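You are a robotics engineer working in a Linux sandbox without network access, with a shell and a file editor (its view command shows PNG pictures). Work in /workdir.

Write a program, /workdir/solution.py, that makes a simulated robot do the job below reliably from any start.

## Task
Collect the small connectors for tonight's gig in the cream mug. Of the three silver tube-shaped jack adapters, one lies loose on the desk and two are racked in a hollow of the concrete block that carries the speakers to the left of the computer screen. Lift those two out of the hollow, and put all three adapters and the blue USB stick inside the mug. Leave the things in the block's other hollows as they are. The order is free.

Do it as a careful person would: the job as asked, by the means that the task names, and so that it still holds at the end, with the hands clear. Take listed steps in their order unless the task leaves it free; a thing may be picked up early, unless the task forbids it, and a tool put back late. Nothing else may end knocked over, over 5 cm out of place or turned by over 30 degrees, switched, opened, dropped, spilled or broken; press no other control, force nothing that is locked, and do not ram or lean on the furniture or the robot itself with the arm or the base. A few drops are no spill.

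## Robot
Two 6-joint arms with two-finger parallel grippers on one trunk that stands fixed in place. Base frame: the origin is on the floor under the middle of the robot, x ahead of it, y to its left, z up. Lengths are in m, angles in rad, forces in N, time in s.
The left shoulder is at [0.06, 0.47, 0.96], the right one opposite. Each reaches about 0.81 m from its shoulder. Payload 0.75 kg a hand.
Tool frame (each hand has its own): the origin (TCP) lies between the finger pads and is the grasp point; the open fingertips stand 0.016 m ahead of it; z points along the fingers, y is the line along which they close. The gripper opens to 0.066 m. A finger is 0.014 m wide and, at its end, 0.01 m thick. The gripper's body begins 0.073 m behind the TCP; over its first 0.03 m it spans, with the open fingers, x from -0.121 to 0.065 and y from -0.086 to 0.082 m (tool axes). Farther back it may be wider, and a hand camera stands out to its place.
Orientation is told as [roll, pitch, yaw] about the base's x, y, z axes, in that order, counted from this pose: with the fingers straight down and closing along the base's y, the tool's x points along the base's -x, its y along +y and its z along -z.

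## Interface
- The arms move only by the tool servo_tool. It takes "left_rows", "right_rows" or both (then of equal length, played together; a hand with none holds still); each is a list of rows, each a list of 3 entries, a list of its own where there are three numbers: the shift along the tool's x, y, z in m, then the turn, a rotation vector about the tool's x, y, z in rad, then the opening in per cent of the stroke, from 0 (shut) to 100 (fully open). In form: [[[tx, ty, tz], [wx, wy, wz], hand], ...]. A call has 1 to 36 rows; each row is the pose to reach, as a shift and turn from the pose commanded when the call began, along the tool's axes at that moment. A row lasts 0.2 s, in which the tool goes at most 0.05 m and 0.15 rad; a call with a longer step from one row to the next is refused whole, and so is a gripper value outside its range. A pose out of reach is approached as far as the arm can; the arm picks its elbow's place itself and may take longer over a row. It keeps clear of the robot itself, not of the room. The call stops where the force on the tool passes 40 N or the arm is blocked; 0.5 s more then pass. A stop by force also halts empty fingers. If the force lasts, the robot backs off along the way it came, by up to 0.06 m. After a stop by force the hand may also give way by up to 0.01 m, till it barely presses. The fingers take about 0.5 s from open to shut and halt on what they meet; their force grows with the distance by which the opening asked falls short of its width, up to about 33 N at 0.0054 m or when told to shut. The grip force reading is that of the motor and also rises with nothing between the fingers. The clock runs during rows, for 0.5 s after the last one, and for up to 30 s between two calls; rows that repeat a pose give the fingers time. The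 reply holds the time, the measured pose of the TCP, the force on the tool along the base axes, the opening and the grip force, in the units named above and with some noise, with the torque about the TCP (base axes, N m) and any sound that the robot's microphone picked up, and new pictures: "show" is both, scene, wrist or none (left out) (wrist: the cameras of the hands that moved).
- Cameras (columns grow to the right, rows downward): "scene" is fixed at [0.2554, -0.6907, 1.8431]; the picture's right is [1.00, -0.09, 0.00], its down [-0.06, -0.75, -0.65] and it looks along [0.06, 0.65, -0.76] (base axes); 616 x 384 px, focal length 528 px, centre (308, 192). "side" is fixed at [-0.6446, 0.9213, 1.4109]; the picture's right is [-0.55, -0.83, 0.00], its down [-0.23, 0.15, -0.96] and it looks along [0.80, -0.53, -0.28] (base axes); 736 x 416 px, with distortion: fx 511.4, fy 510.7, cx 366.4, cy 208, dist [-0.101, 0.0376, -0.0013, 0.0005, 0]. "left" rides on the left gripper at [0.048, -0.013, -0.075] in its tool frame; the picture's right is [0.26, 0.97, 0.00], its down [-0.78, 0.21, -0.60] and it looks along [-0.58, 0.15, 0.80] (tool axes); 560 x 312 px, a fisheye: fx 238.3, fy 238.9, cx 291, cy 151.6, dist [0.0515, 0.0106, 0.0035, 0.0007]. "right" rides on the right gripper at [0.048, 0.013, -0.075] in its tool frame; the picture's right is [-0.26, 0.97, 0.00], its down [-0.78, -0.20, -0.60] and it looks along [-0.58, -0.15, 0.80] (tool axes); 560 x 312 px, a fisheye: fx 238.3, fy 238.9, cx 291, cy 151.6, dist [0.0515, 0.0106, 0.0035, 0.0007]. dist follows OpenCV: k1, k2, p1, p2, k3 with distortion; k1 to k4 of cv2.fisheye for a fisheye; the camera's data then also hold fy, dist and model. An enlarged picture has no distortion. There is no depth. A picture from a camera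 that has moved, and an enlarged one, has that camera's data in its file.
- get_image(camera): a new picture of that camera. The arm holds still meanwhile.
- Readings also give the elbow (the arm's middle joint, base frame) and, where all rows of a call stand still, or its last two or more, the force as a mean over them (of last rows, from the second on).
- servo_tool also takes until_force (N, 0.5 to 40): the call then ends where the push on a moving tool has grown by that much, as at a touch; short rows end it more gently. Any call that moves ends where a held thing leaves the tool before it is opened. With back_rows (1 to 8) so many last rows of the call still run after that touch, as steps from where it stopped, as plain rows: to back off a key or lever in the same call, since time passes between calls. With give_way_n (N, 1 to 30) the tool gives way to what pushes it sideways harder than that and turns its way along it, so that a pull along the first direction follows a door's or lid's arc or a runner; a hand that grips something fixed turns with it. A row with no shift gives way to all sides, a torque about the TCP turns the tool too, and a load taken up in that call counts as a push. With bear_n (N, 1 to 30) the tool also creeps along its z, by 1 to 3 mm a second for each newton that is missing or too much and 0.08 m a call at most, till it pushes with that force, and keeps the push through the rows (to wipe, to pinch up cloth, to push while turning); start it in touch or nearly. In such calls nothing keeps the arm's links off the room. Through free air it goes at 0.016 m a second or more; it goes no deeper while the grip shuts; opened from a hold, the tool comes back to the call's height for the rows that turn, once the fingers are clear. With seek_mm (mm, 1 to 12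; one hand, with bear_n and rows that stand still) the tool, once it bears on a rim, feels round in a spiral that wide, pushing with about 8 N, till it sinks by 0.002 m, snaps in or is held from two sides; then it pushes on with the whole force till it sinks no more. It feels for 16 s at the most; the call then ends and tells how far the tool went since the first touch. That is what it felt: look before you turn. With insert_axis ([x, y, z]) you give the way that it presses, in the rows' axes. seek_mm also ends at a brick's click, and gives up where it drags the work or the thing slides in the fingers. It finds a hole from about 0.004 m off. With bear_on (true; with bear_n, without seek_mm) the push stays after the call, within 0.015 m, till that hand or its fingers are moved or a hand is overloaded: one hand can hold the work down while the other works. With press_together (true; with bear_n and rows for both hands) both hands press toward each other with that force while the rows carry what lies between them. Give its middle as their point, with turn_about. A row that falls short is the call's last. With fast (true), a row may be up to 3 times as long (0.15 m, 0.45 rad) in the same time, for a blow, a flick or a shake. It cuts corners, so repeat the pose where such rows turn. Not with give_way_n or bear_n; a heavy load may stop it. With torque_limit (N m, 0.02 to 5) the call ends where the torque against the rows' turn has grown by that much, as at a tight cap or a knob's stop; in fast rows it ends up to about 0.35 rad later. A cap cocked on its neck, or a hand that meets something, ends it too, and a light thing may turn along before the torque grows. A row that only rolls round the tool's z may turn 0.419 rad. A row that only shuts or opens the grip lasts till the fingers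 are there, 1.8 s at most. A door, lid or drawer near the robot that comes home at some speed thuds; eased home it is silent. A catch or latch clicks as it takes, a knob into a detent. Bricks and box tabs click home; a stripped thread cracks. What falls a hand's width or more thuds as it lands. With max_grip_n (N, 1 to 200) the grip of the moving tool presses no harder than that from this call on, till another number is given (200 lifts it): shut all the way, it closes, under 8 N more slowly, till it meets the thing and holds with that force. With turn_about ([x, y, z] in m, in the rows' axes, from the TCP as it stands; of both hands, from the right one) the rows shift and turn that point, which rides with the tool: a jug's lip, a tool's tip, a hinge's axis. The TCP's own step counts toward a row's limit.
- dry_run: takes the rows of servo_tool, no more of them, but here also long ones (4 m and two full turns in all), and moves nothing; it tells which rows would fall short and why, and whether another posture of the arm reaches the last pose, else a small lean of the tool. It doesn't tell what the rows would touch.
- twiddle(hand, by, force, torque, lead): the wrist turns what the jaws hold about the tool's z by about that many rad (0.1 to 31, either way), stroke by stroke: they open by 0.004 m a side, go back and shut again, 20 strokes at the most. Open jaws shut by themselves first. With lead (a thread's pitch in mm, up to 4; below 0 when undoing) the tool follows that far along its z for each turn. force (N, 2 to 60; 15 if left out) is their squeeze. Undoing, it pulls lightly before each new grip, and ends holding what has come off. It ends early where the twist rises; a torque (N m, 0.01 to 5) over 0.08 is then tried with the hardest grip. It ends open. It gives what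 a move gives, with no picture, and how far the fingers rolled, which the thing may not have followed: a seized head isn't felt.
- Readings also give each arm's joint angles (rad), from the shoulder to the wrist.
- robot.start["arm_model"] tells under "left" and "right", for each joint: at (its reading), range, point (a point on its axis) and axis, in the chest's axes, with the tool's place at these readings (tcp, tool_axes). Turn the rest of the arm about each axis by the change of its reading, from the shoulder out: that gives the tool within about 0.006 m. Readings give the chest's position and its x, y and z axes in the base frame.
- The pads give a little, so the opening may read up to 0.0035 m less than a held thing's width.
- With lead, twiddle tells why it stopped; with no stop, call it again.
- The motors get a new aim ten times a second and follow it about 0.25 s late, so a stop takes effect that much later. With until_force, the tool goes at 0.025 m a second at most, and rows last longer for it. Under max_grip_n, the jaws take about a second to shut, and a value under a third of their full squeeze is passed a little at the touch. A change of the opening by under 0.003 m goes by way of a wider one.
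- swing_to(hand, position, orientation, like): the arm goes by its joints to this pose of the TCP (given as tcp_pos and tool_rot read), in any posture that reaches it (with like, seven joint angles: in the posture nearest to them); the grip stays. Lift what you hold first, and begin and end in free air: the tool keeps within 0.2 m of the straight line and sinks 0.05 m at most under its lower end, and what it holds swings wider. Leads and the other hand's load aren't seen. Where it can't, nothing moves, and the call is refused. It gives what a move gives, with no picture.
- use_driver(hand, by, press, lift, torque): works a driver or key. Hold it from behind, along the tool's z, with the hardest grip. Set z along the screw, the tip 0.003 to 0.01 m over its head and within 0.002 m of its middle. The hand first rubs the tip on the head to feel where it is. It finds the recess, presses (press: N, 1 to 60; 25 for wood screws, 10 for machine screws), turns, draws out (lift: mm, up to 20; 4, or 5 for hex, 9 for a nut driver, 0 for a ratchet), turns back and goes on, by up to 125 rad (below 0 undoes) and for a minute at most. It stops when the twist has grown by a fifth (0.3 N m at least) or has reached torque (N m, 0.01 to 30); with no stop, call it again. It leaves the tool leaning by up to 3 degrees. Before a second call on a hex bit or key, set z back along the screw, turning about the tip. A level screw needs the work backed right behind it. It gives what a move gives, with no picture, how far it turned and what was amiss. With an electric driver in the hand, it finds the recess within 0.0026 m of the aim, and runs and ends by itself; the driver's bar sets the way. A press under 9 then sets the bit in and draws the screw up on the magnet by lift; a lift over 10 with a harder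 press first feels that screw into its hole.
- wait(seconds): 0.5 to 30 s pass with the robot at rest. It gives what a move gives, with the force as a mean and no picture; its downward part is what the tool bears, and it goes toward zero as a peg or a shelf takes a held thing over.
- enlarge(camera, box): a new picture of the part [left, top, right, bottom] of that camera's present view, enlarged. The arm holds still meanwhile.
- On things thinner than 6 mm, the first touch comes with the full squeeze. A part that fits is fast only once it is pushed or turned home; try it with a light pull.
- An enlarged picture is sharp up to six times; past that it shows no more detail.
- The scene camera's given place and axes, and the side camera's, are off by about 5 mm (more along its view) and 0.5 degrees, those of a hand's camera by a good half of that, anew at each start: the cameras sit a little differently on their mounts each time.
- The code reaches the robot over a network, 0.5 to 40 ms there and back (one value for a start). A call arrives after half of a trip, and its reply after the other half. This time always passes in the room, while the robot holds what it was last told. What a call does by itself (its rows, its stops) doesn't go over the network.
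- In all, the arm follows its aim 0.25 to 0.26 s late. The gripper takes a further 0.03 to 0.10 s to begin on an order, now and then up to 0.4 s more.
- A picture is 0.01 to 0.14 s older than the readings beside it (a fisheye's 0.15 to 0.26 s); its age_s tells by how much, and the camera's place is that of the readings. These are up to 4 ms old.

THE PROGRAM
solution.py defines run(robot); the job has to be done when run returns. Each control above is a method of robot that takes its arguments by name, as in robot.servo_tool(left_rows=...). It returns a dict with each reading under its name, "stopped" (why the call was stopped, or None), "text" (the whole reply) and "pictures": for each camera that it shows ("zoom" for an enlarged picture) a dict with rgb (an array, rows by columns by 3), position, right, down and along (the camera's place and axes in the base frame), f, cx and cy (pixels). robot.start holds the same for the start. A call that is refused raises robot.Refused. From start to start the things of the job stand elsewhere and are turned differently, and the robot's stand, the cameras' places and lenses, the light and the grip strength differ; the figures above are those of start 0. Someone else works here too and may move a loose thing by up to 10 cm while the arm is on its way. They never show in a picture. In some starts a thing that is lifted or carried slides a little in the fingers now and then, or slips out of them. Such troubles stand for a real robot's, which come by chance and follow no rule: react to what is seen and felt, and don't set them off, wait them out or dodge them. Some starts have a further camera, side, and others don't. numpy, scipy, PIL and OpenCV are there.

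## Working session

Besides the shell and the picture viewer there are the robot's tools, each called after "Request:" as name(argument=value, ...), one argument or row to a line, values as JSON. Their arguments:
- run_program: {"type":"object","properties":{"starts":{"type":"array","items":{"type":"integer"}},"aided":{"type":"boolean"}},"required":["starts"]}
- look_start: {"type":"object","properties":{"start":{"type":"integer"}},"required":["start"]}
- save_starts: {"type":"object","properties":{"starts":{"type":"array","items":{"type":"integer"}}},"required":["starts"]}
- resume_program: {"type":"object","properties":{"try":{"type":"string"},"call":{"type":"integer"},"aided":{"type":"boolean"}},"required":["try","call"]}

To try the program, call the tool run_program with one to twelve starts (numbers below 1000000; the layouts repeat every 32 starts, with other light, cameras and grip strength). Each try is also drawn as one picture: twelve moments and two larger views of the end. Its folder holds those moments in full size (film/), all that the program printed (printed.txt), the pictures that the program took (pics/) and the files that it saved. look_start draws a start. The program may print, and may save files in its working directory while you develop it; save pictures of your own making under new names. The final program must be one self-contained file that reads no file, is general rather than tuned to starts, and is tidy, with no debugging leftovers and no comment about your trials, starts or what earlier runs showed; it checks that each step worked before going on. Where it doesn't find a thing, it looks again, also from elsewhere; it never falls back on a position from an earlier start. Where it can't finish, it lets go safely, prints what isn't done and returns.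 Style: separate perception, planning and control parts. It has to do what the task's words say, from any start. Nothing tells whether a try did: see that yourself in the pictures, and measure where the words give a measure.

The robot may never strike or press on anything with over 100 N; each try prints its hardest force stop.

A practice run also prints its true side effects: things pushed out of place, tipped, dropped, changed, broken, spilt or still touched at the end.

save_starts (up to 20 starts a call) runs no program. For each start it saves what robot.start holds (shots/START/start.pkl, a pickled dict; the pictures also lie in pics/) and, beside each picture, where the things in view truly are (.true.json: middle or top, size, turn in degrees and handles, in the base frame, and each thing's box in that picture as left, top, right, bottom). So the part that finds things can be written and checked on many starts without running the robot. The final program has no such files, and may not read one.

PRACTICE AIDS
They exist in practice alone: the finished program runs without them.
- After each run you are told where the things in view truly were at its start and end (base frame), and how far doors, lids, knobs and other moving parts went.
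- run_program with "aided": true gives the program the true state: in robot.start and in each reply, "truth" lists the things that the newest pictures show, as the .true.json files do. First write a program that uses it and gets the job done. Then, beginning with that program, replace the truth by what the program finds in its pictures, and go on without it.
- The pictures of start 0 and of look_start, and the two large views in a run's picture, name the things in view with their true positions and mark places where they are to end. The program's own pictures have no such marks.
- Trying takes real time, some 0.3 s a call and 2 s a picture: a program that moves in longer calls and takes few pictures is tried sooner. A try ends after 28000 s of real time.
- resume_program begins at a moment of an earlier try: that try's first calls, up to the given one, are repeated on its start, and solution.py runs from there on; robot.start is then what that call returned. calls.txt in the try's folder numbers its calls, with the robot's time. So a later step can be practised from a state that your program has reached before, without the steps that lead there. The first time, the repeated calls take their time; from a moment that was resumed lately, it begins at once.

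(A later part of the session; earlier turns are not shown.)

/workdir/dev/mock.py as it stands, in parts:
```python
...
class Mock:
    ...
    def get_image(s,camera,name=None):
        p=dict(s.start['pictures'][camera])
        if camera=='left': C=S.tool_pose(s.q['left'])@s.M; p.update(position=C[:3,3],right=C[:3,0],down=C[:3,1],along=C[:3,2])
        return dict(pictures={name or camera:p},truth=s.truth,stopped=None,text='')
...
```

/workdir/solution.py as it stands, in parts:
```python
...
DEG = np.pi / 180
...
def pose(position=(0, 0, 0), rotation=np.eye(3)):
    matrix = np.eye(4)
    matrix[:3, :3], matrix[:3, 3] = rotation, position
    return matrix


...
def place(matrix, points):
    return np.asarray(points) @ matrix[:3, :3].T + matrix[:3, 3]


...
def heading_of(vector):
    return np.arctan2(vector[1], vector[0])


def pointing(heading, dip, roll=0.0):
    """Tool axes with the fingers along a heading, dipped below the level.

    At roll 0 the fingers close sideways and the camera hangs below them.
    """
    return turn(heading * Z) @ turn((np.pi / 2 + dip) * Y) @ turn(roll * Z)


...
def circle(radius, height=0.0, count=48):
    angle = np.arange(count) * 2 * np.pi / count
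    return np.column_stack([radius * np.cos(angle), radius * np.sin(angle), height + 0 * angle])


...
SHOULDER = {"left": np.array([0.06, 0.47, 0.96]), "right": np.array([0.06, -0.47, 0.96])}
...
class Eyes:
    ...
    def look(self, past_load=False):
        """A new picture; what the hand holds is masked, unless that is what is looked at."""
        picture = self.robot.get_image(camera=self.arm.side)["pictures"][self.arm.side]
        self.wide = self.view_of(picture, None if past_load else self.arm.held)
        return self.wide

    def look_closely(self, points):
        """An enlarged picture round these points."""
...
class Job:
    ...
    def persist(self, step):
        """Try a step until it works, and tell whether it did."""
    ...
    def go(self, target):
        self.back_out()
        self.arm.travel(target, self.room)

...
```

View /workdir/runs/087_start407/film.png

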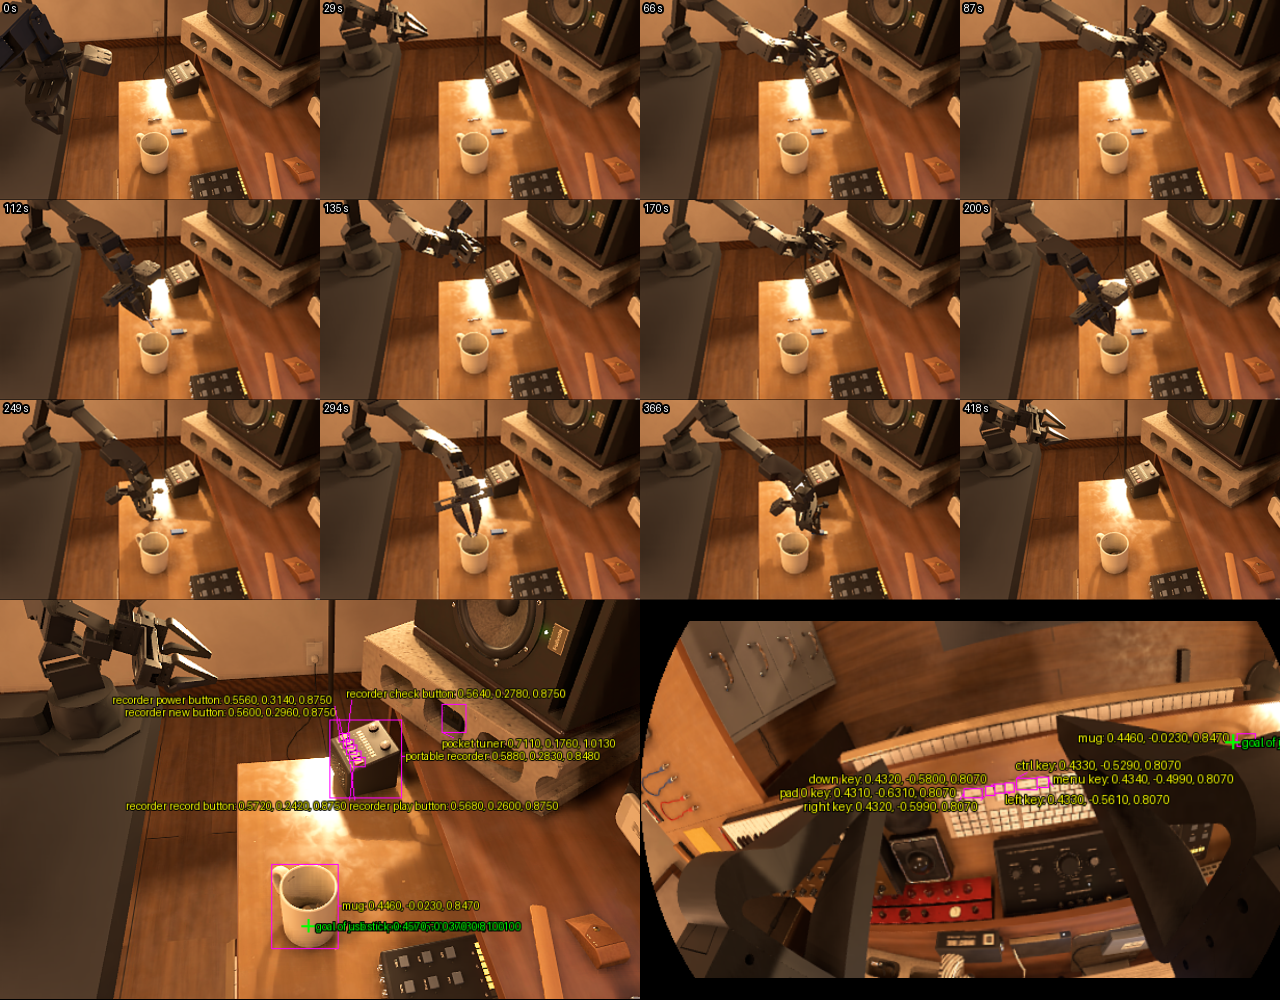

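```bash
cd /workdir; cat runs/087_start407/printed.txt; echo ----; cat runs/087_start399/printed.txt; ls runs/087_start407/pics/*.png | xargs -n1 basename | tr '\n' ' '; echo; ls runs/087_start399/pics/*.png | xargs -n1 basename | tr '\n' ' '; ls runs/087_start407 runs/087_start407/film
```

```text
A jack adapter is in the mug.
A jack adapter is in the mug.
A jack adapter is in the mug.
A USB stick is in the mug.
All four connectors are in the mug.
----
A jack adapter is in the mug.
A jack adapter is in the mug.
A jack adapter is in the mug.
A USB stick is in the mug.
All four connectors are in the mug.
000_left.png 000_right.png 000_scene.png 000_side.png 010_left.png 011_zoom.png 013_zoom.png 017_left.png 021_left.png 024_left.png 027_left.png 030_left.png 031_zoom.png 034_left.png 035_zoom.png 037_left.png 038_zoom.png 045_left.png 049_left.png 054_left.png 060_left.png 071_left.png 074_left.png 087_left.png 090_left.png 091_zoom.png 093_left.png 094_zoom.png 097_left.png 098_zoom.png 105_left.png 110_left.png 122_left.png 126_left.png 138_left.png 141_left.png 142_zoom.png 145_left.png 146_zoom.png 148_left.png 149_zoom.png 154_left.png 155_zoom.png 158_left.png 162_left.png 164_left.png 176_left.png 185_left.png 191_left.png 193_left.png 204_left.png 208_left.png 209_zoom.png 211_left.png 215_left.png 219_left.png 230_left.png 238_left.png 244_left.png 248_left.png 257_left.png 261_left.png 264_left.png 
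000_left.png 000_right.png 000_scene.png 000_side.png 010_left.png 011_zoom.png 013_zoom.png 017_left.png 021_left.png 024_left.png 027_left.png 030_left.png 031_zoom.png 034_left.png 035_zoom.png 037_left.png 038_zoom.png 046_left.png 048_left.png 051_left.png 063_left.png 068_left.png 082_left.png 085_left.png 086_zoom.png 088_left.png 089_zoom.png 092_left.png 093_zoom.png 101_left.png 106_left.png 108_left.png 118_left.png 120_left.png 130_left.png 134_left.png 135_zoom.png 137_left.png 138_zoom.png 140_left.png 141_zoom.png 146_left.png 147_zoom.png 150_left.png 153_left.png 155_left.png 166_left.png 172_left.png 176_left.png 188_left.png 191_left.png 192_zoom.png 195_left.png 198_left.png 201_left.png 215_left.png 225_left.png 231_left.png 233_left.png 244_left.png 247_left.png 249_left.png runs/087_start407:
calls.txt
film
film.png
pics
printed.txt
solution.py

runs/087_start407/film:
00_0s.png
01_29s.png
02_66s.png
03_87s.png
04_112s.png
05_135s.png
06_170s.png
07_200s.png
08_249s.png
09_294s.png
10_366s.png
11_418s.png
```

```bash
cd /workdir; python3 - <<'E'
import glob, cv2, numpy as np
for s in (407,399):
    fs=sorted(glob.glob(f'runs/087_start{s}/pics/*_left.png'))[-6:]
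    ims=[]
    for f in fs:
        im=cv2.imread(f); cv2.putText(im,f.split('/')[-1],(5,15),0,0.5,(0,255,0),1); ims.append(im)
    m=np.vstack([np.hstack(ims[i:i+2]) for i in (0,2,4)])
    cv2.imwrite(f'tmp/last_{s}.png',m)
E
```

```text
(no output)
```

View /workdir/tmp/last_407.png

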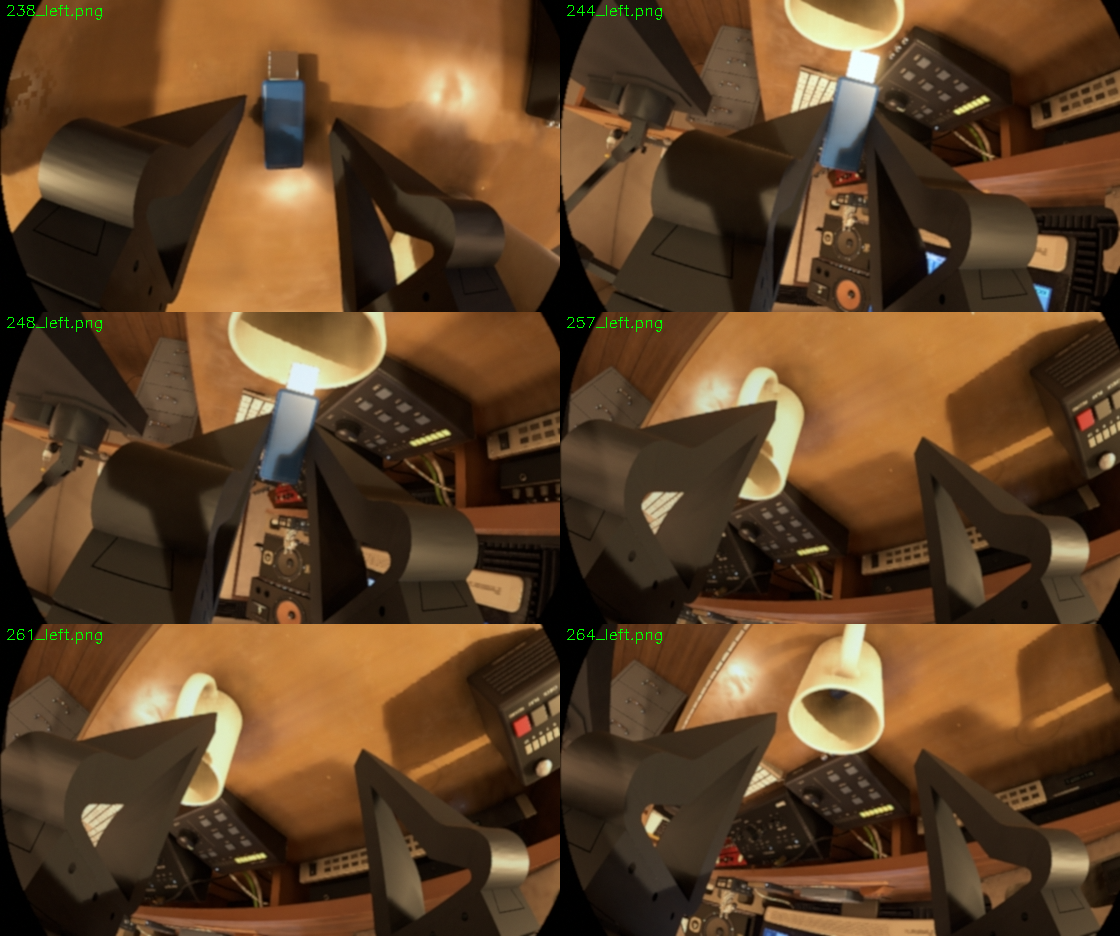

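View /workdir/tmp/last_399.png

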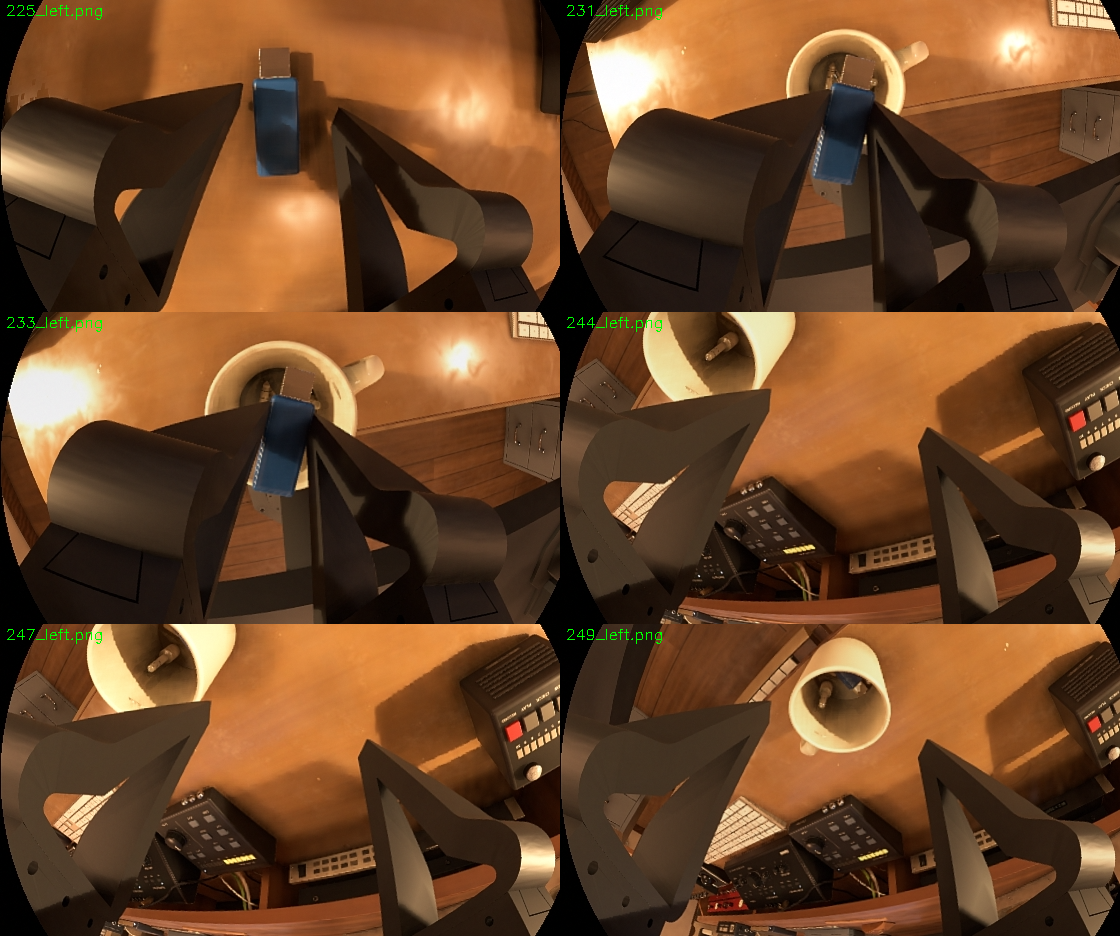

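```bash
cd /workdir; tail -8 runs/087_start407/calls.txt | cut -c1-220; echo; tail -5 runs/087_start399/calls.txt | cut -c1-220; ls src; grep -n "^class \|^def \|^    def " solution.py | sed -n 1,200p; cat mk.sh
```

```text
221 395.5 s get_image
222 401.8 s servo_tool
223 403.4 s servo_tool
224 404.5 s servo_tool
225 404.5 s get_image
226 409.0 s servo_tool
227 409.0 s get_image
228 417.6 s servo_tool

212 377.6 s servo_tool
213 377.6 s get_image
214 382.1 s servo_tool
215 382.1 s get_image
216 390.0 s servo_tool
10_geometry.py
20_camera.py
25_block.py
30_desk.py
35_shim.py
40_planning.py
50_control.py
60_job.py
21:class Setback(Exception):
34:def unit(vector):
38:def turn(vector):
42:def turn_vector(rotation):
46:def pose(position=(0, 0, 0), rotation=np.eye(3)):
52:def nudge(change):
57:def level_pose(position, heading):
61:def inverse(matrix):
65:def place(matrix, points):
69:def shifted(matrix, shift):
73:def heading_of(vector):
77:def pointing(heading, dip, roll=0.0):
85:def straight_line(start, end, step, angle_step=None, first=False):
93:def lattice(*axes):
97:def span(low, high, step):
101:def around(points, distance):
106:def run_lengths(curve):
110:def resampled(values, curve, step):
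116:def box_points(low, high, step):
123:def corner_distance(*beyond):
129:def box_distance(points, low, high):
133:def circle(radius, height=0.0, count=48):
148:def arm_points(joints, side="left"):
158:def tool_pose(joints, side="left"):
162:def joint_angles(tool, side="left"):
197:def fingers(opening):
201:def hand_points(opening):
205:def finger_edge(back, opening, finger, camera_side, outer):
213:def finger_hull(opening, finger):
234:def hollow_outline(middle, half_width, step=0.003):
245:def in_hollow(points):
279:class Shape:
290:    def parts(self):
295:    def points(self, step=0.02):
307:class Item:
311:    def points(self, step=0.02):
314:    def at(self, along):
317:    def middle(self):
320:    def foot(self):
324:    def ground(self):
328:    def seen_from(self, frame):
332:def ring(radius, first=0.0, last=2 * np.pi, count=32):
342:class View:
345:    def __init__(self, picture, hand=None, opening=None, mount=np.eye(4), held=None):
357:    def pixels(self, points):
374:    def colours(self, pixels, image=None):
381:    def inside(self, pixels):
388:    def finger_mask(self):
399:    def shows(self, pixels):
404:def normals_of(curves):
409:def colour_step(before, after):
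415:def rising_step(before, after):
421:def find_edges(view, curves, reach, step, masked):
437:def fit_outline(views, outline, spread, reaches, step=colour_step, start=None, masked=True):
447:    def points_at(parameters):
470:def edge_support(view, curves, gap=1.0, step=colour_step, masked=True):
480:def finger_outline(opening):
493:def find_mount(views):
495:    def outline(view, change):
515:def fit_block(view, guess, leeway):
529:    def outline(view, change):
537:def follow_block(view, guess):
547:def likeness(image, seen, template):
549:    def total(values, weights=np.ones_like(template)):
559:def find_block(view):
591:def face_curves(view, middles):
596:def face_support(view, rim, socket):
601:def find_barrel_faces(views):
625:def top_view(view, middle, reach, cell):
633:def coolness(colours):
638:def ramp(values, low, high):
642:def mean_under(kernel, values, seen, least=0.6):
649:def narrow_parts(image, width):
655:def busyness(colours, seen, cell):
663:def creaminess(colours, wood):
668:def connector_looks(shape, colours, seen, cell, known):
693:def find_connectors(view, shape, spot, reach, cell, headings=None, count=1):
726:def grain_heading(view, connector):
738:def find_again(view, shape, spot, reach, heading):
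744:def stands_out(view, connector):
749:def with_plug(view, stick):
757:    def support(option):
764:def mug_edges(camera):
768:    def arc(radius, height, first, last):
778:def fit_mug(view, guess):
783:    def outline(view, change):
791:def find_mug(view, spot, reach, slack=0.016):
810:def with_handle(view, mug):
824:def shim_rim(step=0.001):
836:def shim_edges(camera, count=72):
845:def shim_step(inside, outside):
853:def fit_shim(view, guess, spread, pivot=SHIM.length / 2 * X):
860:    def moved(change):
869:def follow_shim(view, guess, leeway, droop=8 * DEG):
887:def fit_held_shim(view, guess):
895:def find_shim(view, spot, reach):
914:class Room:
917:    def __init__(self, block, mug=None):
920:    def with_mug_shifted(self, shift):
924:    def frame(self):
928:    def desk(self):
932:    def spot(self, ahead, left):
935:    def from_furniture(self, points, pieces=FURNITURE):
939:    def from_mug(self, points):
946:    def near_clearance(self, points):
950:    def travel_clearance(self, points):
954:    def in_sight(self, camera, points):
958:    def on_desk(self, points):
972:def within_reach(tool, side="left"):
977:def strain(*tools):
982:def arm_cloud(joints, hand, side="left"):
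988:def cloud_at(tool, hand, side="left"):
992:def backed(tool, distance):
996:def lowest(tool, points):
1000:def backed_up_to(tool, hand, level):
1005:def joint_line(start, end):
1011:def plan_route(room, start, goal, hand, side="left"):
1029:def plan_view(room, spot, round_by=0.0, side="left"):
1049:class Grasp:
1057:def cheapest(grasps):
1061:def stand_off(tool, hand):
1066:def approach_gap(room, tool, hand, least=-np.inf):
1077:def grasp_options(shape):
1093:def plan_desk_grasp(room, connector, most=np.inf):
1115:def is_square(shape, opening):
1120:def as_held(connector, hand, opening):
1133:def plan_put_down(room, tool, hand):
1150:def mug_entries(hand, held, dips, guarded):
1168:def plan_release(room, hand, held, start):
1190:def way_into_mug(mug, entry, hand):
1202:def plan_pinch(room, shift, start):
1220:def plan_mug_shift(room, connector, others, start):
1224:    def gaps(shift):
1244:def block_clearance(points):
1254:def hand_at(spot, dip, yaw=0.0, point=HEEL):
1262:def raised(tool, hand):
1269:def best_slant(room, spots, costs, point, opening, dips, best_dip, least_gap, play=lambda yaw: 1, held=None):
1290:def plan_barrel_grasp(room, face):
1304:def is_handy(room, face):
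1309:def first_to_grasp(room, faces):
1337:def stretch(tool):
1342:def plan_rake(shim, home):
1355:def plan_shim_grip(shim):
1362:def plan_shim_return(home):
1371:def plan_stroke(room, held, opening, face):
1397:class Arm:
1407:    def __init__(self, robot, side):
1416:    def read(self, reply):
1425:    def hand(self):
1429:    def synchronise(self):
1438:    def command_for(self, joints, driven):
1446:    def learn(self, short, distance):
1455:    def send(self, commands):
1473:    def follow(self, path, free=True):
1496:    def settle(self, target, within):
1509:    def solve(self, target):
1515:    def travel(self, target, room=None):
1522:    def move(self, target, speed=0.05, within=0.0008):
1527:    def press(self, target, speed=0.015):
1531:    def bear_down(self, way=np.zeros(3)):
1536:    def line_to(self, target, speed):
1542:    def touch_down(self, farthest, way=-Z):
1553:    def set_opening(self, opening):
1557:    def feels_something(self):
1562:    def release(self, opening):
1567:def in_rows(poses):
1572:class Eyes:
1575:    def __init__(self, robot, arm):
1580:    def view_of(self, picture, load):
1583:    def look(self, past_load=False):
1589:    def look_closely(self, points):
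1624:class Job:
1625:    def __init__(self, robot):
1643:    def run(self):
1651:    def report(self):
1661:    def collect(self):
1678:    def tidy_up(self):
1687:    def persist(self, step):
1699:    def back_out(self):
1704:    def go(self, target):
1708:    def grip(self, connector, frame=np.eye(4)):
1718:    def park_other_arm(self):
1721:    def calibrate(self):
1735:    def locate_block(self):
1745:    def put_down(self):
1757:    def stand_clear(self):
1762:    def fetch_racked(self):
1775:    def sight_block(self):
1781:    def steer(self, target, within=0.001):
1791:    def in_block_frame(self):
1794:    def draw_back(self, depth=-0.05):
1802:    def viewpoint(self, heel, dip):
1806:    def leave_hollow(self):
1822:    def look_into_hollow(self):
1843:    def enter(self, target, lead, face):
1854:    def take_barrel(self, face, grasp):
1862:    def use_shim(self):
1876:    def sight_shim(self, eyes, guess, leeway, droop=8 * DEG):
1885:    def sight_held_shim(self):
1891:    def search_shim(self):
#!/bin/sh
# mk.sh [dev files...]: build solution.py
cd /workdir; cat src/*.py "$@" > solution.py; python3 -c "import solution" && rm -rf __pycache__
```

```bash
cd /workdir; sed -n 1395,1762p solution.py; sed -n 2085,2225p solution.py
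```

```text
class Arm:
    """One arm, steered by its joints so that their sag and friction can be made up for.

    A driven joint stops short of its command by its sag and by its friction band.
    Both come from a model of the load, with a part that is learnt while moving.
    """

    SETTLED = np.array([0.0012, 0.0015, 0.002, 0.004, 0.003, 0.006])
    MOST_LEARNT = np.array([0.02, 0.008])

    def __init__(self, robot, side):
        self.robot, self.side = robot, side
        self.learnt = np.zeros((6, 2))
        self.doubt = np.tile(np.diag([0.005, 0.002]) ** 2, (6, 1, 1))
        self.held = None
        self.read(robot.start)
        self.grip = 100.0 * min(self.opening / STROKE, 1.0)
        self.synchronise()

    def read(self, reply):
        angles = reply[self.side + "_tool_rot"]
        self.tool = pose(reply[self.side + "_tcp_pos"], Rotation.from_euler("xyz", angles).as_matrix() @ FINGERS_DOWN)
        self.joint_readings = reply[self.side + "_joint angles"]
        self.joints = joint_angles(self.tool, self.side)
        if self.joints is None:
            self.joints = np.delete(self.joint_readings, 2)
        self.opening = reply[self.side + "_opening"]

    def hand(self):
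        """Points of the hand and of what it holds, in the tool frame."""
        return np.vstack([hand_points(self.opening)] + ([self.held.points()] if self.held else []))

    def synchronise(self):
        """Command the pose that the hand has, so that the command is known exactly."""
        self.driven = np.zeros(6)
        self.command = self.command_for(self.joints, 0)
        angles = Rotation.from_matrix(self.command[:3, :3] @ FINGERS_DOWN).as_euler("xyz")
        with contextlib.suppress(self.robot.Refused):
            self.read(self.robot.swing_to(hand=self.side, position=self.command[:3, 3].tolist(),
                                          orientation=angles.tolist(), like=list(self.joint_readings)))

    def command_for(self, joints, driven):
        """The pose to command so that joints driven one way (or 0: at rest) come to these angles."""
        _, wrist, tool = arm_points(joints, self.side)
        lever = np.hypot(*((wrist + tool[:3, 3]) / 2 - SHOULDER[self.side])[:2])
        sag = self.learnt[:, 0] + [0, 0.008 - 0.068 * lever, -0.006, 0, 0, 0]
        band = self.learnt[:, 1] + [0.002, 0.003 + 0.033 * lever, 0.006, 0.003, 0.003, 0.002]
        return tool_pose(joints + sag + driven * band, self.side)

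    def learn(self, short, distance):
        """Update each driven joint's sag and band from how far it fell short (a Kalman step)."""
        self.doubt[:, 0, 0] += (0.0005 + 0.015 * min(distance, 0.5)) ** 2
        for joint in np.flatnonzero(self.driven):
            effect = np.array([1, self.driven[joint]])
            gain = self.doubt[joint] @ effect / (effect @ self.doubt[joint] @ effect + 0.002 ** 2)
            self.learnt[joint] = np.clip(self.learnt[joint] + gain * short[joint], -self.MOST_LEARNT, self.MOST_LEARNT)
            self.doubt[joint] += np.diag([0, 0.0003 ** 2]) - np.outer(gain, effect @ self.doubt[joint])

    def send(self, commands):
        """Play tool poses as rows."""
        for first in range(0, len(commands), 36):
            part = commands[first:first + 36]
            steps = [inverse(self.command) @ command for command in part]
            rows = [[step[:3, 3].tolist(), turn_vector(step[:3, :3]).tolist(), self.grip] for step in steps]
            reply = self.robot.servo_tool(**{self.side + "_rows": rows})
            self.command = part[-1]
            self.read(reply)
            halted = reply["stopped"] or "out of reach" in reply["text"]
            if halted:
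                self.synchronise()
            if self.held and self.opening < EMPTY:
                lost, self.held = self.held, None
                raise Setback(f"the {lost.shape.name} has slipped out of the fingers")
            if halted:
                raise Setback(reply["stopped"] or "a pose is out of reach")

    def follow(self, path, free=True):
        """Drive through joint angles.

        A free move, one without a touch, is learnt from and ends with the joints eased
        into the middle of their friction bands, where they do not creep.
        """
        start = reached = self.joints
        commands = [self.command]
        for joints in path:
            change = joints - reached
            self.driven = np.where(np.abs(change) > self.SETTLED, np.sign(change), self.driven)
            if len(commands) == 1:
                commands.append(self.command_for(start, self.driven))
            reached = np.where(change * self.driven > 0, joints, reached)
            commands.append(self.command_for(reached, self.driven))
        commands += [commands[-1]] * 2
        if free:
            commands.append(self.command_for(reached, 0))
        self.send(in_rows(commands))
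        if free:
            self.learn(reached - self.joints, np.abs(reached - start).max())
            self.driven = np.zeros(6)

    def settle(self, target, within):
        """Correct what is left of a move, unless something is in the way."""
        goal, learnt, misses = self.solve(target), self.learnt.copy(), []
        for _ in range(4):
            miss = inverse(self.tool) @ target
            misses.append(max(np.linalg.norm(place(miss, TIP) - TIP), np.linalg.norm(turn_vector(miss[:3, :3])) / 20))
            if misses[-1] < within:
                return
            if len(misses) > 2 and misses[-1] > 0.7 * misses[-3]:
                self.learnt = learnt
                return
            self.follow([goal])

    def solve(self, target):
        joints = joint_angles(target, self.side)
        if joints is None or (joints < JOINT_LOW).any() or (joints > JOINT_HIGH).any():
            raise Setback("a pose is out of reach")
        return joints

    def travel(self, target, room=None):
        """Go to a pose by the joints, round the room's obstacles if they are known."""
        goal = self.solve(target)
        route = plan_route(room, self.joints, goal, self.hand(), self.side) if room else joint_line(self.joints, goal)
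        self.follow(route[1:])
        self.settle(target, 0.005)

    def move(self, target, speed=0.05, within=0.0008):
        """Go to a pose in a straight line."""
        self.follow(self.line_to(target, speed))
        self.settle(target, within)

    def press(self, target, speed=0.015):
        """Go towards a pose in a straight line, as far as the soft joints push."""
        self.follow(self.line_to(target, speed), free=False)

    def bear_down(self, way=np.zeros(3)):
        """Press on what the hand stands on, and slide some way over it."""
        start = shifted(self.tool, -0.008 * Z)
        self.follow([self.solve(step) for step in straight_line(start, shifted(start, way), 0.005, first=True)], False)

    def line_to(self, target, speed):
        path = np.array([self.solve(step) for step in straight_line(self.tool, target, speed * ROW_TIME)])
        if np.abs(np.diff(path, axis=0, prepend=[self.joints])).max() > 0.8:
            raise Setback("the wrist would have to flip")
        return path

    def touch_down(self, farthest, way=-Z):
        """Go down some way in small steps until the hand is held up; gives the level of the touch."""
        start, hand, levels = self.tool, self.hand(), []
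        for depth in np.arange(0.003, farthest, 0.003):
            goal = shifted(start, -depth * way / way[2])
            self.press(goal)
            levels.append(lowest(self.tool, hand))
            if len(levels) > 2 and levels[-1] - lowest(goal, hand) > 0.0035 and np.ptp(levels[-3:]) < 0.0016:
                return levels[-1]
        raise Setback("the fingers met nothing")

    def set_opening(self, opening):
        self.grip = float(np.clip(100 * opening / STROKE, 0, 100))
        self.send([self.command] * 3)

    def feels_something(self):
        """Shut the fingers and tell whether something is between them."""
        self.set_opening(0)
        return self.opening > EMPTY

    def release(self, opening):
        self.held = None
        self.set_opening(opening)


def in_rows(poses):
    """The poses after the first, with more between them where a step is too long for one row."""
    return [step for start, end in zip(poses, poses[1:]) for step in straight_line(start, end, 0.045, 0.14)]


class Eyes:
    """The camera on an arm's hand."""

    def __init__(self, robot, arm):
        self.robot, self.arm = robot, arm
        self.mount = np.eye(4)
        self.wide = None

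    def view_of(self, picture, load):
        return View(picture, self.arm.tool, self.arm.opening, self.mount, load)

    def look(self, past_load=False):
        """A new picture; what the hand holds is masked, unless that is what is looked at."""
        picture = self.robot.get_image(camera=self.arm.side)["pictures"][self.arm.side]
        self.wide = self.view_of(picture, None if past_load else self.arm.held)
        return self.wide

    def look_closely(self, points):
        """An enlarged picture round these points."""
        size = self.wide.size
        pixels = self.wide.pixels(place(self.wide.hand @ inverse(self.arm.tool), points))
        half = np.clip(np.ptp(pixels, axis=0).max() / 2, size[0] / 12, size.min() / 2)
        middle = np.clip((pixels.min(0) + pixels.max(0)) / 2, half, size - half)
        box = [int(edge) for edge in np.r_[middle - half, middle + half]]
        return self.view_of(self.robot.enlarge(camera=self.arm.side, box=box)["pictures"]["zoom"], self.wide.held)


# =============================================================================
# The job
# =============================================================================

PARKED = pose((0.2, -0.55, 1.15), FINGERS_DOWN)
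CALIBRATION_POSES = [pose((0.3, 0.55, 1.1), pointing(heading * DEG, dip * DEG))
                     for heading, dip in ((55, 28), (75, 40), (30, 60))]
SURVEY_POSES = [pose(position, pointing(heading * DEG, 25 * DEG)) for position, heading in
                (((0.33, 0.25, 1.08), 10), ((0.33, 0.45, 1.08), 15), ((0.3, 0.1, 1.1), 25), ((0.33, 0.65, 1.1), 10))]
DESK_SPOTS = (      # in the workplace's frame: ahead, left, and how far round the spot to look from
    (-0.15, -0.19, 0), (-0.14, -0.09, 0), (-0.26, -0.15, 0), (-0.06, -0.21, -1), (-0.22, -0.33, 1),
    (-0.26, -0.03, -0.5), (-0.1, -0.15, 1))
BEFORE_HOLLOW = (-0.13, 0, 0.05)
HOLLOW_VIEWPOINTS = ((-0.06, 0.038, 0.03), (-0.06, -0.033, 0.03), (-0.055, 0.0, 0.02))
SHELF_SPOTS = ((0.07, -0.47, 0), (0.07, -0.47, 0.6), (0.07, -0.33, 0), (0.07, -0.62, 0))
BEHIND_SHIM = np.array([-0.08, 0, 0.043])      # how a viewpoint shifts when the hand holds the shim
OVER_SHIM = hand_at((0.03, 0, 0.015), 42 * DEG, -55 * DEG)      # in the shim's frame
FAINT, CLEAR = 0.24, 0.48       # merits of a connector's sighting
MOST_RAKES = 4
MOST_LOANS = 3
MOST_STROKES = 5
SIGHT_DEPTH = 0.038     # with the fingers deeper in, the camera is too close to the block
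MOST_TRIES = 5


class Job:
    def __init__(self, robot):
        self.robot = robot
        self.arm = Arm(robot, "left")
        self.eyes = Eyes(robot, self.arm)
        self.helper = Eyes(robot, Arm(robot, "right"))
        self.room = None
        self.mug_known = False
        self.mug_offset = np.zeros(3)       # how far the hand has slid it
        self.way_out = None
        self.wanted = {ADAPTER: 3, STICK: 1}
        self.left_racked = 0
        self.tried = []                     # where on the desk the hand has gone for a connector
        self.loans = MOST_LOANS             # how often the shim may still be borrowed
        self.shim_home = None
        self.shim_borrowed = False

    # --- the order of work ---------------------------------------------------

    def run(self):
        preparations = self.park_other_arm, self.calibrate, self.locate_block, self.locate_mug
        if all(self.persist(step) for step in preparations):
            self.collect()
            self.tidy_up()
        self.persist(self.stand_clear)
        self.report()

    def report(self):
        missing = ", ".join(f"{count} x {shape.name}" for shape, count in self.wanted.items() if count)
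        print(f"Not seen to go into the mug: {missing}." if missing else "All four connectors are in the mug.")
        if self.left_racked:
            print(f"Still in the hollow, out of the fingers' reach: {self.left_racked} x {ADAPTER.name}.")
        if self.shim_borrowed:
            print("The wooden shim was not seen back on the shelf.")
        if not (self.mug_known and self.mug_in_place()):
            print("The mug was not seen standing in its place.")

    def collect(self):
        """Empty the hollow and the desk; go round again for what has gone astray."""
        sources = [self.fetch_racked] + [functools.partial(self.fetch_loose, shape) for shape in self.wanted]
        for _ in range(3):
            for fetch in sources:
                for _ in range(MOST_TRIES):
                    self.persist(fetch)
                    if not self.arm.held:
                        break
                    shape = self.arm.held.shape
                    fit = shape in self.wanted and is_square(shape, self.arm.opening)
                    self.persist(self.deliver if fit else self.put_down)
                    if self.arm.held:
                        return
            if not any(self.wanted.values()):
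                return

    def tidy_up(self):
        """Empty the hand, slide the mug back, and look whether it still stands."""
        if self.arm.held:
            self.persist(self.put_down)
        if not self.mug_in_place():
            self.persist(lambda: self.slide_mug(-self.mug_offset))
        self.mug_known = False
        self.persist(self.locate_mug)

    def persist(self, step):
        """Try a step until it works, and tell whether it did."""
        for _ in range(MOST_TRIES):
            try:
                step()
                return True
            except (Setback, self.robot.Refused) as setback:
                print(f"Setback: {setback}")
                with contextlib.suppress(Setback, self.robot.Refused):
                    self.back_out()
        return False

    def back_out(self):
        if self.way_out:
            self.way_out()
            self.way_out = None

    def go(self, target):
        self.back_out()
        self.arm.travel(target, self.room)

    def grip(self, connector, frame=np.eye(4)):
        """Shut the fingers on a connector whose pose is given in that frame."""
        before = self.arm.opening
        if not self.arm.feels_something():
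            self.arm.set_opening(before)
            raise Setback(f"the fingers did not get the {connector.shape.name}")
        self.arm.held = as_held(connector, inverse(frame) @ self.arm.tool, self.arm.opening)

    # --- getting ready, and ending -------------------------------------------

    def park_other_arm(self):
        self.helper.arm.travel(PARKED)

    def calibrate(self):
        for tool in CALIBRATION_POSES:
            self.arm.travel(tool)
            self.arm.set_opening(STROKE)
            self.eyes.mount = np.eye(4)
            round_tips = lattice((-0.015, 0.015), (-0.04, 0.04), (0, -0.015))
            views = [self.eyes.look(), self.eyes.look_closely(place(self.arm.tool, TIP + round_tips))]
            self.arm.set_opening(0.022)
            views.append(self.eyes.look_closely(place(self.arm.tool, TIP + 0.6 * round_tips)))
            self.eyes.mount, merit = find_mount(views)
            if merit > 0.55:
                return
        raise Setback("the camera does not make out the fingers")

    def locate_block(self):
        for tool in SURVEY_POSES:
            self.arm.travel(tool)
            self.arm.set_opening(STROKE)
            block, merit = find_block(self.eyes.look())
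            if merit > 0.76:
                self.room = Room(block)
                return
        raise Setback("the concrete block was not found")

    def put_down(self):
        """Lay what the hand holds on a free part of the desk."""
        self.back_out()
        if self.arm.held:
            hand = self.arm.hand()
            tool = plan_put_down(self.room, self.arm.tool, hand)
            self.go(stand_off(tool, hand))
            self.way_out = self.rise
            self.arm.move(backed_up_to(tool, hand, self.room.desk + 0.02), 0.1, 0.003)
            self.arm.touch_down(0.06)
            self.arm.release(self.arm.opening + 0.015)

    def stand_clear(self):
        self.go(SURVEY_POSES[0])

    # --- the hollow ----------------------------------------------------------

    def fetch_racked(self):
        raise Setback(f"the hand has no room at the {connector.shape.name}")

    def pick_up(self, connector, grasp):
        """Steer the fingers down round a connector, without turning the hand, and shut them."""
        shape, desk, hand = connector.shape, connector.ground(), hand_points(grasp.opening)
        axes, tip = (connector.pose @ grasp.tool)[:3, :3], place(grasp.tool, TIP)

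        def above(level):
            return backed_up_to(pose(place(connector.pose, tip), axes) @ pose(-TIP), hand, level)

        self.arm.set_opening(grasp.opening)
        self.way_out = self.rise
        for height in (0.06, 0.025):
            self.arm.move(above(desk + height), 0.08, 0.002)
            connector = self.sight_connector(self.eyes.look(), connector, desk, 0.015)
        level = desk + 0.014
        for tolerance in (0.004, 0.005, 0.007):
            self.arm.move(above(level), within=0.001)
            desk = self.arm.touch_down(0.05, axes[:, 2])
            connector = self.sight_connector(self.eyes.look(), connector, desk, 0.012)
            miss = place(inverse(connector.pose), place(self.arm.tool, TIP)) - tip
            if np.abs(miss[:2]).max() < tolerance:
                break
            level = desk + 0.005
            self.arm.move(backed_up_to(self.arm.tool, hand, level), within=0.003)
        else:
            raise Setback(f"the fingers did not get round the {shape.name}")
        lean = abs(self.arm.tool[2, 1])
        if lean * grasp.opening > 0.005:    # the lower finger of a leaning hand leaves the desk as it closes
            self.arm.set_opening((grasp.opening + shape.width) / 2)
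        self.arm.press(shifted(self.arm.tool, -(0.001 + lean * (grasp.opening - shape.width)) * Z))
        self.grip(connector)

    def rise(self):
        """Draw back along the fingers to the height for travel."""
        self.arm.move(backed_up_to(self.arm.tool, self.arm.hand(), self.room.desk + TRAVEL_HEIGHT), 0.1, 0.005)

    # --- the mug -------------------------------------------------------------

    def locate_mug(self):
        """Find the mug and its handle, unless they are known."""
        if self.mug_known:
            return
        for spot, view in self.desk_views(DESK_SPOTS):
            mug, merit = find_mug(view, spot, 0.2, 0.04)
            if merit > 0.2:
                foot = np.r_[mug[:2, 3], spot[2]]
                tool = plan_view(self.room, foot + 0.04 * Z)
                if tool is not None:
                    self.go(tool)
                    view = self.eyes.look()
                    mug, merit = find_mug(view, foot, 0.12, 0.04)
            if merit > 0.45:
                self.room.mug, self.mug_known = with_handle(view, mug), True
                return
        raise Setback("the mug was not found")

    def note_mug(self, view, reach=0.13):
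        """Follow the mug if the picture shows it, and tell whether it does.

        Where it was, a glimpse past the fingers will do. Moved far, it may have turned too.
        """
        mug, merit = find_mug(view, self.room.mug[:3, 3], reach)
        if merit < 0.15:
            return False
        shift = mug[:3, 3] - self.room.mug[:3, 3]
        if merit < 0.42 and np.linalg.norm(shift) > 0.007:
            return False
        self.room.mug = shifted(self.room.mug, shift)
        self.mug_known &= np.linalg.norm(shift[:2]) < 0.04
        return True

    def sight_mug(self, reach):
        if not (self.note_mug(self.eyes.look(), reach) and self.mug_known):
            self.mug_known = False
            raise Setback("the mug is not where it was")

    def enter_mug(self, entry, hand):
        """Steer the hand down to a pose that counts from the mug's foot."""
        self.go(way_into_mug(self.room.mug, entry, hand)[0])
        self.sight_mug(0.13)
        self.way_out = self.rise
        self.arm.move(way_into_mug(self.room.mug, entry, hand)[1], 0.08, 0.002)
        self.sight_mug(0.02)
        _, over, inside = way_into_mug(self.room.mug, entry, hand)
        self.arm.move(over, within=0.001)
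        self.way_out = self.leave_mug
        self.arm.move(inside, within=0.002)

    def leave_mug(self):
        above = self.room.mug[2, 3] + MUG_HEIGHT + 0.032 - lowest(self.arm.tool, self.arm.hand())
        self.arm.move(shifted(self.arm.tool, above * Z), 0.1, 0.005)

    def mug_in_place(self):
        return np.linalg.norm(self.mug_offset) < 0.015

    def slide_mug(self, shift):
        """Take the mug by its wall and slide it over the desk."""
        self.locate_mug()
        entry = plan_pinch(self.room, shift, self.arm.joints)
        if entry is None or self.arm.held:
            raise Setback("the hand cannot take the mug")
        self.arm.set_opening(PINCH_OPENING)
        self.enter_mug(entry, hand_points(PINCH_OPENING))
        start, mug, offset = self.arm.tool, self.room.mug, self.mug_offset
        try:
            if self.arm.feels_something():
                self.arm.move(shifted(start, shift), within=0.003)
        finally:
            self.room.mug = shifted(mug, (self.arm.tool - start)[:3, 3])
            self.arm.set_opening(PINCH_OPENING)
            self.back_out()
            self.mug_known &= self.note_mug(self.eyes.look())
            self.mug_offset = offset + (self.room.mug - mug)[:3, 3] * [1, 1, 0]
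        if np.linalg.norm(self.mug_offset - offset - shift) > 0.015:
            raise Setback("the mug did not follow the hand")

    def deliver(self):
        """Lower the held connector into the mug and let it go there."""
        self.back_out()
        held = self.arm.held
        if not held:
            return
        self.locate_mug()
        opening = max(self.arm.opening, held.shape.width) + RELEASE_PLAY
        hand = np.vstack([hand_points(opening), held.points()])
        self.enter_mug(plan_release(self.room, hand, held, self.arm.joints), hand)
        load = place(inverse(self.room.mug) @ self.arm.tool, held.middle())
        if load[2] > MUG_HEIGHT or np.linalg.norm(load[:2]) > MUG_ROOM:
            raise Setback(f"the {held.shape.name} did not get into the mug")
        self.arm.release(opening)
        self.back_out()
        if self.arm.feels_something():
            self.arm.held = held
            raise Setback(f"the {held.shape.name} is still in the fingers")
        self.wanted[held.shape] = max(self.wanted[held.shape] - 1, 0)
        print(f"A {held.shape.name} is in the mug.")


def run(robot):
    Job(robot).run()
```

```bash
cd /workdir; cat > tmp/peek.py <<'E'


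def run(robot):
    job = Job(robot)
    for step in (job.calibrate, job.locate_block, job.locate_mug):
        job.persist(step)
    foot = job.room.mug[:3, 3]
    print("mug", foot.round(3))
    heading = heading_of(foot - SHOULDER["left"])
    for dip, off in ((62, 0.0), (62, 0.03)):
        axes = pointing(heading, dip * DEG)
        camera = foot + [off, 0, 0.27]
        tool = pose(camera - axes @ np.array([0.048, -0.013, -0.075]), axes)
        try:
            job.go(tool)
        except Setback as s:
            print("setback", s)
            continue
        reply = robot.get_image(camera="left")
        for thing in reply.get("truth", []):
            if any(w in str(thing.get("name")) for w in ("adapter", "stick", "mug")):
                print({k: v for k, v in thing.items() if k in ("name", "middle", "top")})
        job.eyes.look()
        job.eyes.look_closely(place(job.room.mug, circle(0.05, 0.09)))
        print("--")
E
./mk.sh tmp/peek.py; tail -3 solution.py
```

```text
        job.eyes.look()
        job.eyes.look_closely(place(job.room.mug, circle(0.05, 0.09)))
        print("--")
```

Request:
resume_program(
  try="087_start407",
  call=228,
  aided=true,
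)

```text
start 407: the program ran to its end; ended at 458 s after 16 calls; force stops 0; side effects: none; picture: runs/088_start407/film.png
truly, at the start (base frame, m): jack adapter middle [0.642, 0.283, 1.0], turned -58.0 degrees; mug middle [0.446, -0.023, 0.847], turned 128.0 degrees; jack adapter middle [0.664, 0.25, 1.0], turned -60.0 degrees; jack adapter middle [0.474, 0.13, 0.806], turned -90.0 degrees; usb stick middle [0.546, 0.07, 0.804], turned -90.0 degrees; ctrl key middle [0.44, -0.289, 0.807], slid to -0.0 (shut 0.0, open 0.002); piano f 2 key middle [0.391, -0.119, 0.73], turned to -0.0 degrees (shut 0.0, open 3.0); piano e 2 key middle [0.392, -0.097, 0.73], turned to -0.0 degrees (shut 0.0, open 3.0); piano g 2 key middle [0.392, -0.143, 0.73], turned to -0.0 degrees (shut 0.0, open 3.0); piano d 2 key middle [0.393, -0.072, 0.731], turned to -0.0 degrees (shut 0.0, open 3.0); fn key middle [0.439, -0.313, 0.807], slid to -0.0 (shut 0.0, open 0.002); shift key middle [0.458, -0.299, 0.809], slid to -0.0 (shut 0.0, open 0.002); piano a 2 key middle [0.392, -0.167, 0.73], turned to -0.0 degrees (shut 0.0, open 3.0); piano c 2 key middle [0.392, -0.048, 0.73], turned to -0.0 degrees (shut 0.0, open 3.0); piano b 2 key middle [0.391, -0.191, 0.73], turned to -0.0 degrees (shut 0.0, open 3.0); caps key middle [0.476, -0.295, 0.81], slid to -0.0 (shut 0.0, open 0.002)
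truly, at the end (base frame, m): jack adapter middle [0.46, -0.04, 0.812], turned -130.0 degrees; mug middle [0.446, -0.023, 0.847], turned 128.0 degrees; jack adapter middle [0.439, -0.017, 0.831], turned -133.0 degrees; usb stick middle [0.457, -0.036, 0.824], turned 3.0 degrees; interface link button middle [0.575, -0.129, 0.836], slid to -0.0 (shut 0.0, open 0.002); piano c 2 key middle [0.392, -0.048, 0.73], turned to -0.0 degrees (shut 0.0, open 3.0); interface cut button middle [0.605, -0.129, 0.842], slid to -0.0 (shut 0.0, open 0.002); piano d 2 key middle [0.393, -0.072, 0.731], turned to -0.0 degrees (shut 0.0, open 3.0); interface mute button middle [0.574, -0.165, 0.836], slid to -0.0 (shut 0.0, open 0.002); piano e 2 key middle [0.392, -0.097, 0.73], turned to -0.0 degrees (shut 0.0, open 3.0); recorder record button middle [0.572, 0.242, 0.875], slid to -0.0 (shut 0.0, open 0.002); interface 48v button middle [0.636, -0.13, 0.848], slid to -0.0 (shut 0.0, open 0.002); interface phase button middle [0.605, -0.165, 0.842], slid to -0.0 (shut 0.0, open 0.002); piano f 2 key middle [0.391, -0.119, 0.73], turned to -0.0 degrees (shut 0.0, open 3.0); recorder play button middle [0.568, 0.26, 0.875], slid to -0.0 (shut 0.0, open 0.002); piano g 2 key middle [0.392, -0.143, 0.73], turned to -0.0 degrees (shut 0.0, open 3.0)
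truly, parts that move: ctrl key slides from 0 (shut) to 2 (open) mm: -0 at the start, -0 to -0 on the way, -0 at the end; piano f 2 key turns from 0 (shut) to 3 (open) degrees: -0 at the start, -0 to -0 on the way, -0 at the end; piano e 2 key turns from 0 (shut) to 3 (open) degrees: -0 at the start, -0 to -0 on the way, -0 at the end; piano g 2 key turns from 0 (shut) to 3 (open) degrees: -0 at the start, -0 to -0 on the way, -0 at the end; piano d 2 key turns from 0 (shut) to 3 (open) degrees: -0 at the start, -0 to -0 on the way, -0 at the end; fn key slides from 0 (shut) to 2 (open) mm: -0 at the start, -0 to -0 on the way, -0 at the end; shift key slides from 0 (shut) to 2 (open) mm: -0 at the start, -0 to -0 on the way, -0 at the end; piano a 2 key turns from 0 (shut) to 3 (open) degrees: -0 at the start, -0 to -0 on the way, -0 at the end
mug [ 0.459 -0.036  0.799]
setback a pose is out of reach
setback a pose is out of reach
```

Request:
resume_program(
  try="087_start399",
  call=216,
  aided=true,
)

```text
start 399: the program ran to its end; ended at 433 s after 20 calls; force stops 0; side effects: none; picture: runs/089_start399/film.png
truly, at the start (base frame, m): jack adapter middle [0.642, 0.283, 1.0], turned -58.0 degrees; mug middle [0.393, 0.007, 0.847], turned -74.0 degrees; jack adapter middle [0.664, 0.25, 1.0], turned -60.0 degrees; jack adapter middle [0.474, 0.13, 0.806], turned -90.0 degrees; usb stick middle [0.546, 0.07, 0.804], turned -90.0 degrees; floor lamp switch middle [0.585, 0.93, 0.991], turned to 24.0 degrees (shut 0.0, open 24.0); ctrl key middle [0.44, -0.289, 0.807], slid to -0.0 (shut 0.0, open 0.002); piano f 2 key middle [0.391, -0.119, 0.73], turned to -0.0 degrees (shut 0.0, open 3.0); piano e 2 key middle [0.392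, -0.097, 0.73], turned to -0.0 degrees (shut 0.0, open 3.0); piano g 2 key middle [0.392, -0.143, 0.73], turned to -0.0 degrees (shut 0.0, open 3.0); piano d 2 key middle [0.393, -0.072, 0.731], turned to -0.0 degrees (shut 0.0, open 3.0); piano a 2 key middle [0.392, -0.167, 0.73], turned to -0.0 degrees (shut 0.0, open 3.0); piano c 2 key middle [0.392, -0.048, 0.73], turned to -0.0 degrees (shut 0.0, open 3.0); piano b 2 key middle [0.391, -0.191, 0.73], turned to -0.0 degrees (shut 0.0, open 3.0); fn key middle [0.439, -0.313, 0.807], slid to -0.0 (shut 0.0, open 0.002); shift key middle [0.458, -0.299, 0.809], slid to -0.0 (shut 0.0, open 0.002)
truly, at the end (base frame, m): jack adapter middle [0.385, 0.036, 0.812], turned -65.0 degrees; mug middle [0.393, 0.007, 0.847], turned -74.0 degrees; jack adapter middle [0.386, 0.013, 0.812], turned -105.0 degrees; jack adapter middle [0.407, 0.026, 0.817], turned 1.0 degrees; usb stick middle [0.396, 0.039, 0.827], turned 164.0 degrees; interface link button middle [0.575, -0.129, 0.836], slid to -0.0 (shut 0.0, open 0.002); interface cut button middle [0.605, -0.129, 0.842], slid to -0.0 (shut 0.0, open 0.002); interface mute button middle [0.574, -0.165, 0.836], slid to -0.0 (shut 0.0, open 0.002); interface phase button middle [0.605, -0.165, 0.842], slid to -0.0 (shut 0.0, open 0.002); interface 48v button middle [0.636, -0.13, 0.848], slid to -0.0 (shut 0.0, open 0.002); interface pad button middle [0.635, -0.166, 0.848], slid to -0.0 (shut 0.0, open 0.002); piano c 2 key middle [0.392, -0.048, 0.73], turned to -0.0 degrees (shut 0.0, open 3.0); piano d 2 key middle [0.393, -0.072, 0.731], turned to -0.0 degrees (shut 0.0, open 3.0); interface level dial middle [0.588, -0.231, 0.846], turned to 130.0 degrees (shut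 0.0, open 270.0); piano e 2 key middle [0.392, -0.097, 0.73], turned to -0.0 degrees (shut 0.0, open 3.0); wooden shim middle [0.695, -0.215, 0.973], turned -104.0 degrees
truly, parts that move: floor lamp switch turns from 0 (shut) to 24 (open) degrees: 24 at the start, 24 to 24 on the way, 24 at the end; ctrl key slides from 0 (shut) to 2 (open) mm: -0 at the start, -0 to -0 on the way, -0 at the end; piano f 2 key turns from 0 (shut) to 3 (open) degrees: -0 at the start, -0 to -0 on the way, -0 at the end; piano e 2 key turns from 0 (shut) to 3 (open) degrees: -0 at the start, -0 to -0 on the way, -0 at the end; piano g 2 key turns from 0 (shut) to 3 (open) degrees: -0 at the start, -0 to -0 on the way, -0 at the end; piano d 2 key turns from 0 (shut) to 3 (open) degrees: -0 at the start, -0 to -0 on the way, -0 at the end; piano a 2 key turns from 0 (shut) to 3 (open) degrees: -0 at the start, -0 to -0 on the way, -0 at the end; piano c 2 key turns from 0 (shut) to 3 (open) degrees: -0 at the start, -0 to -0 on the way, -0 at the end
mug [0.388 0.025 0.802]
{'name': 'jack adapter'}
{'name': 'mug'}
{'name': 'jack adapter'}
{'name': 'jack adapter'}
{'name': 'usb stick'}
--
setback a pose is out of reach
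```

```bash
cd /workdir; ./mk.sh; cmp solution.py tmp/solution_c19.py && echo "restored c19"; ls runs | tail -3
```

```text
restored c19
087_start409
088_start407
089_start399
```

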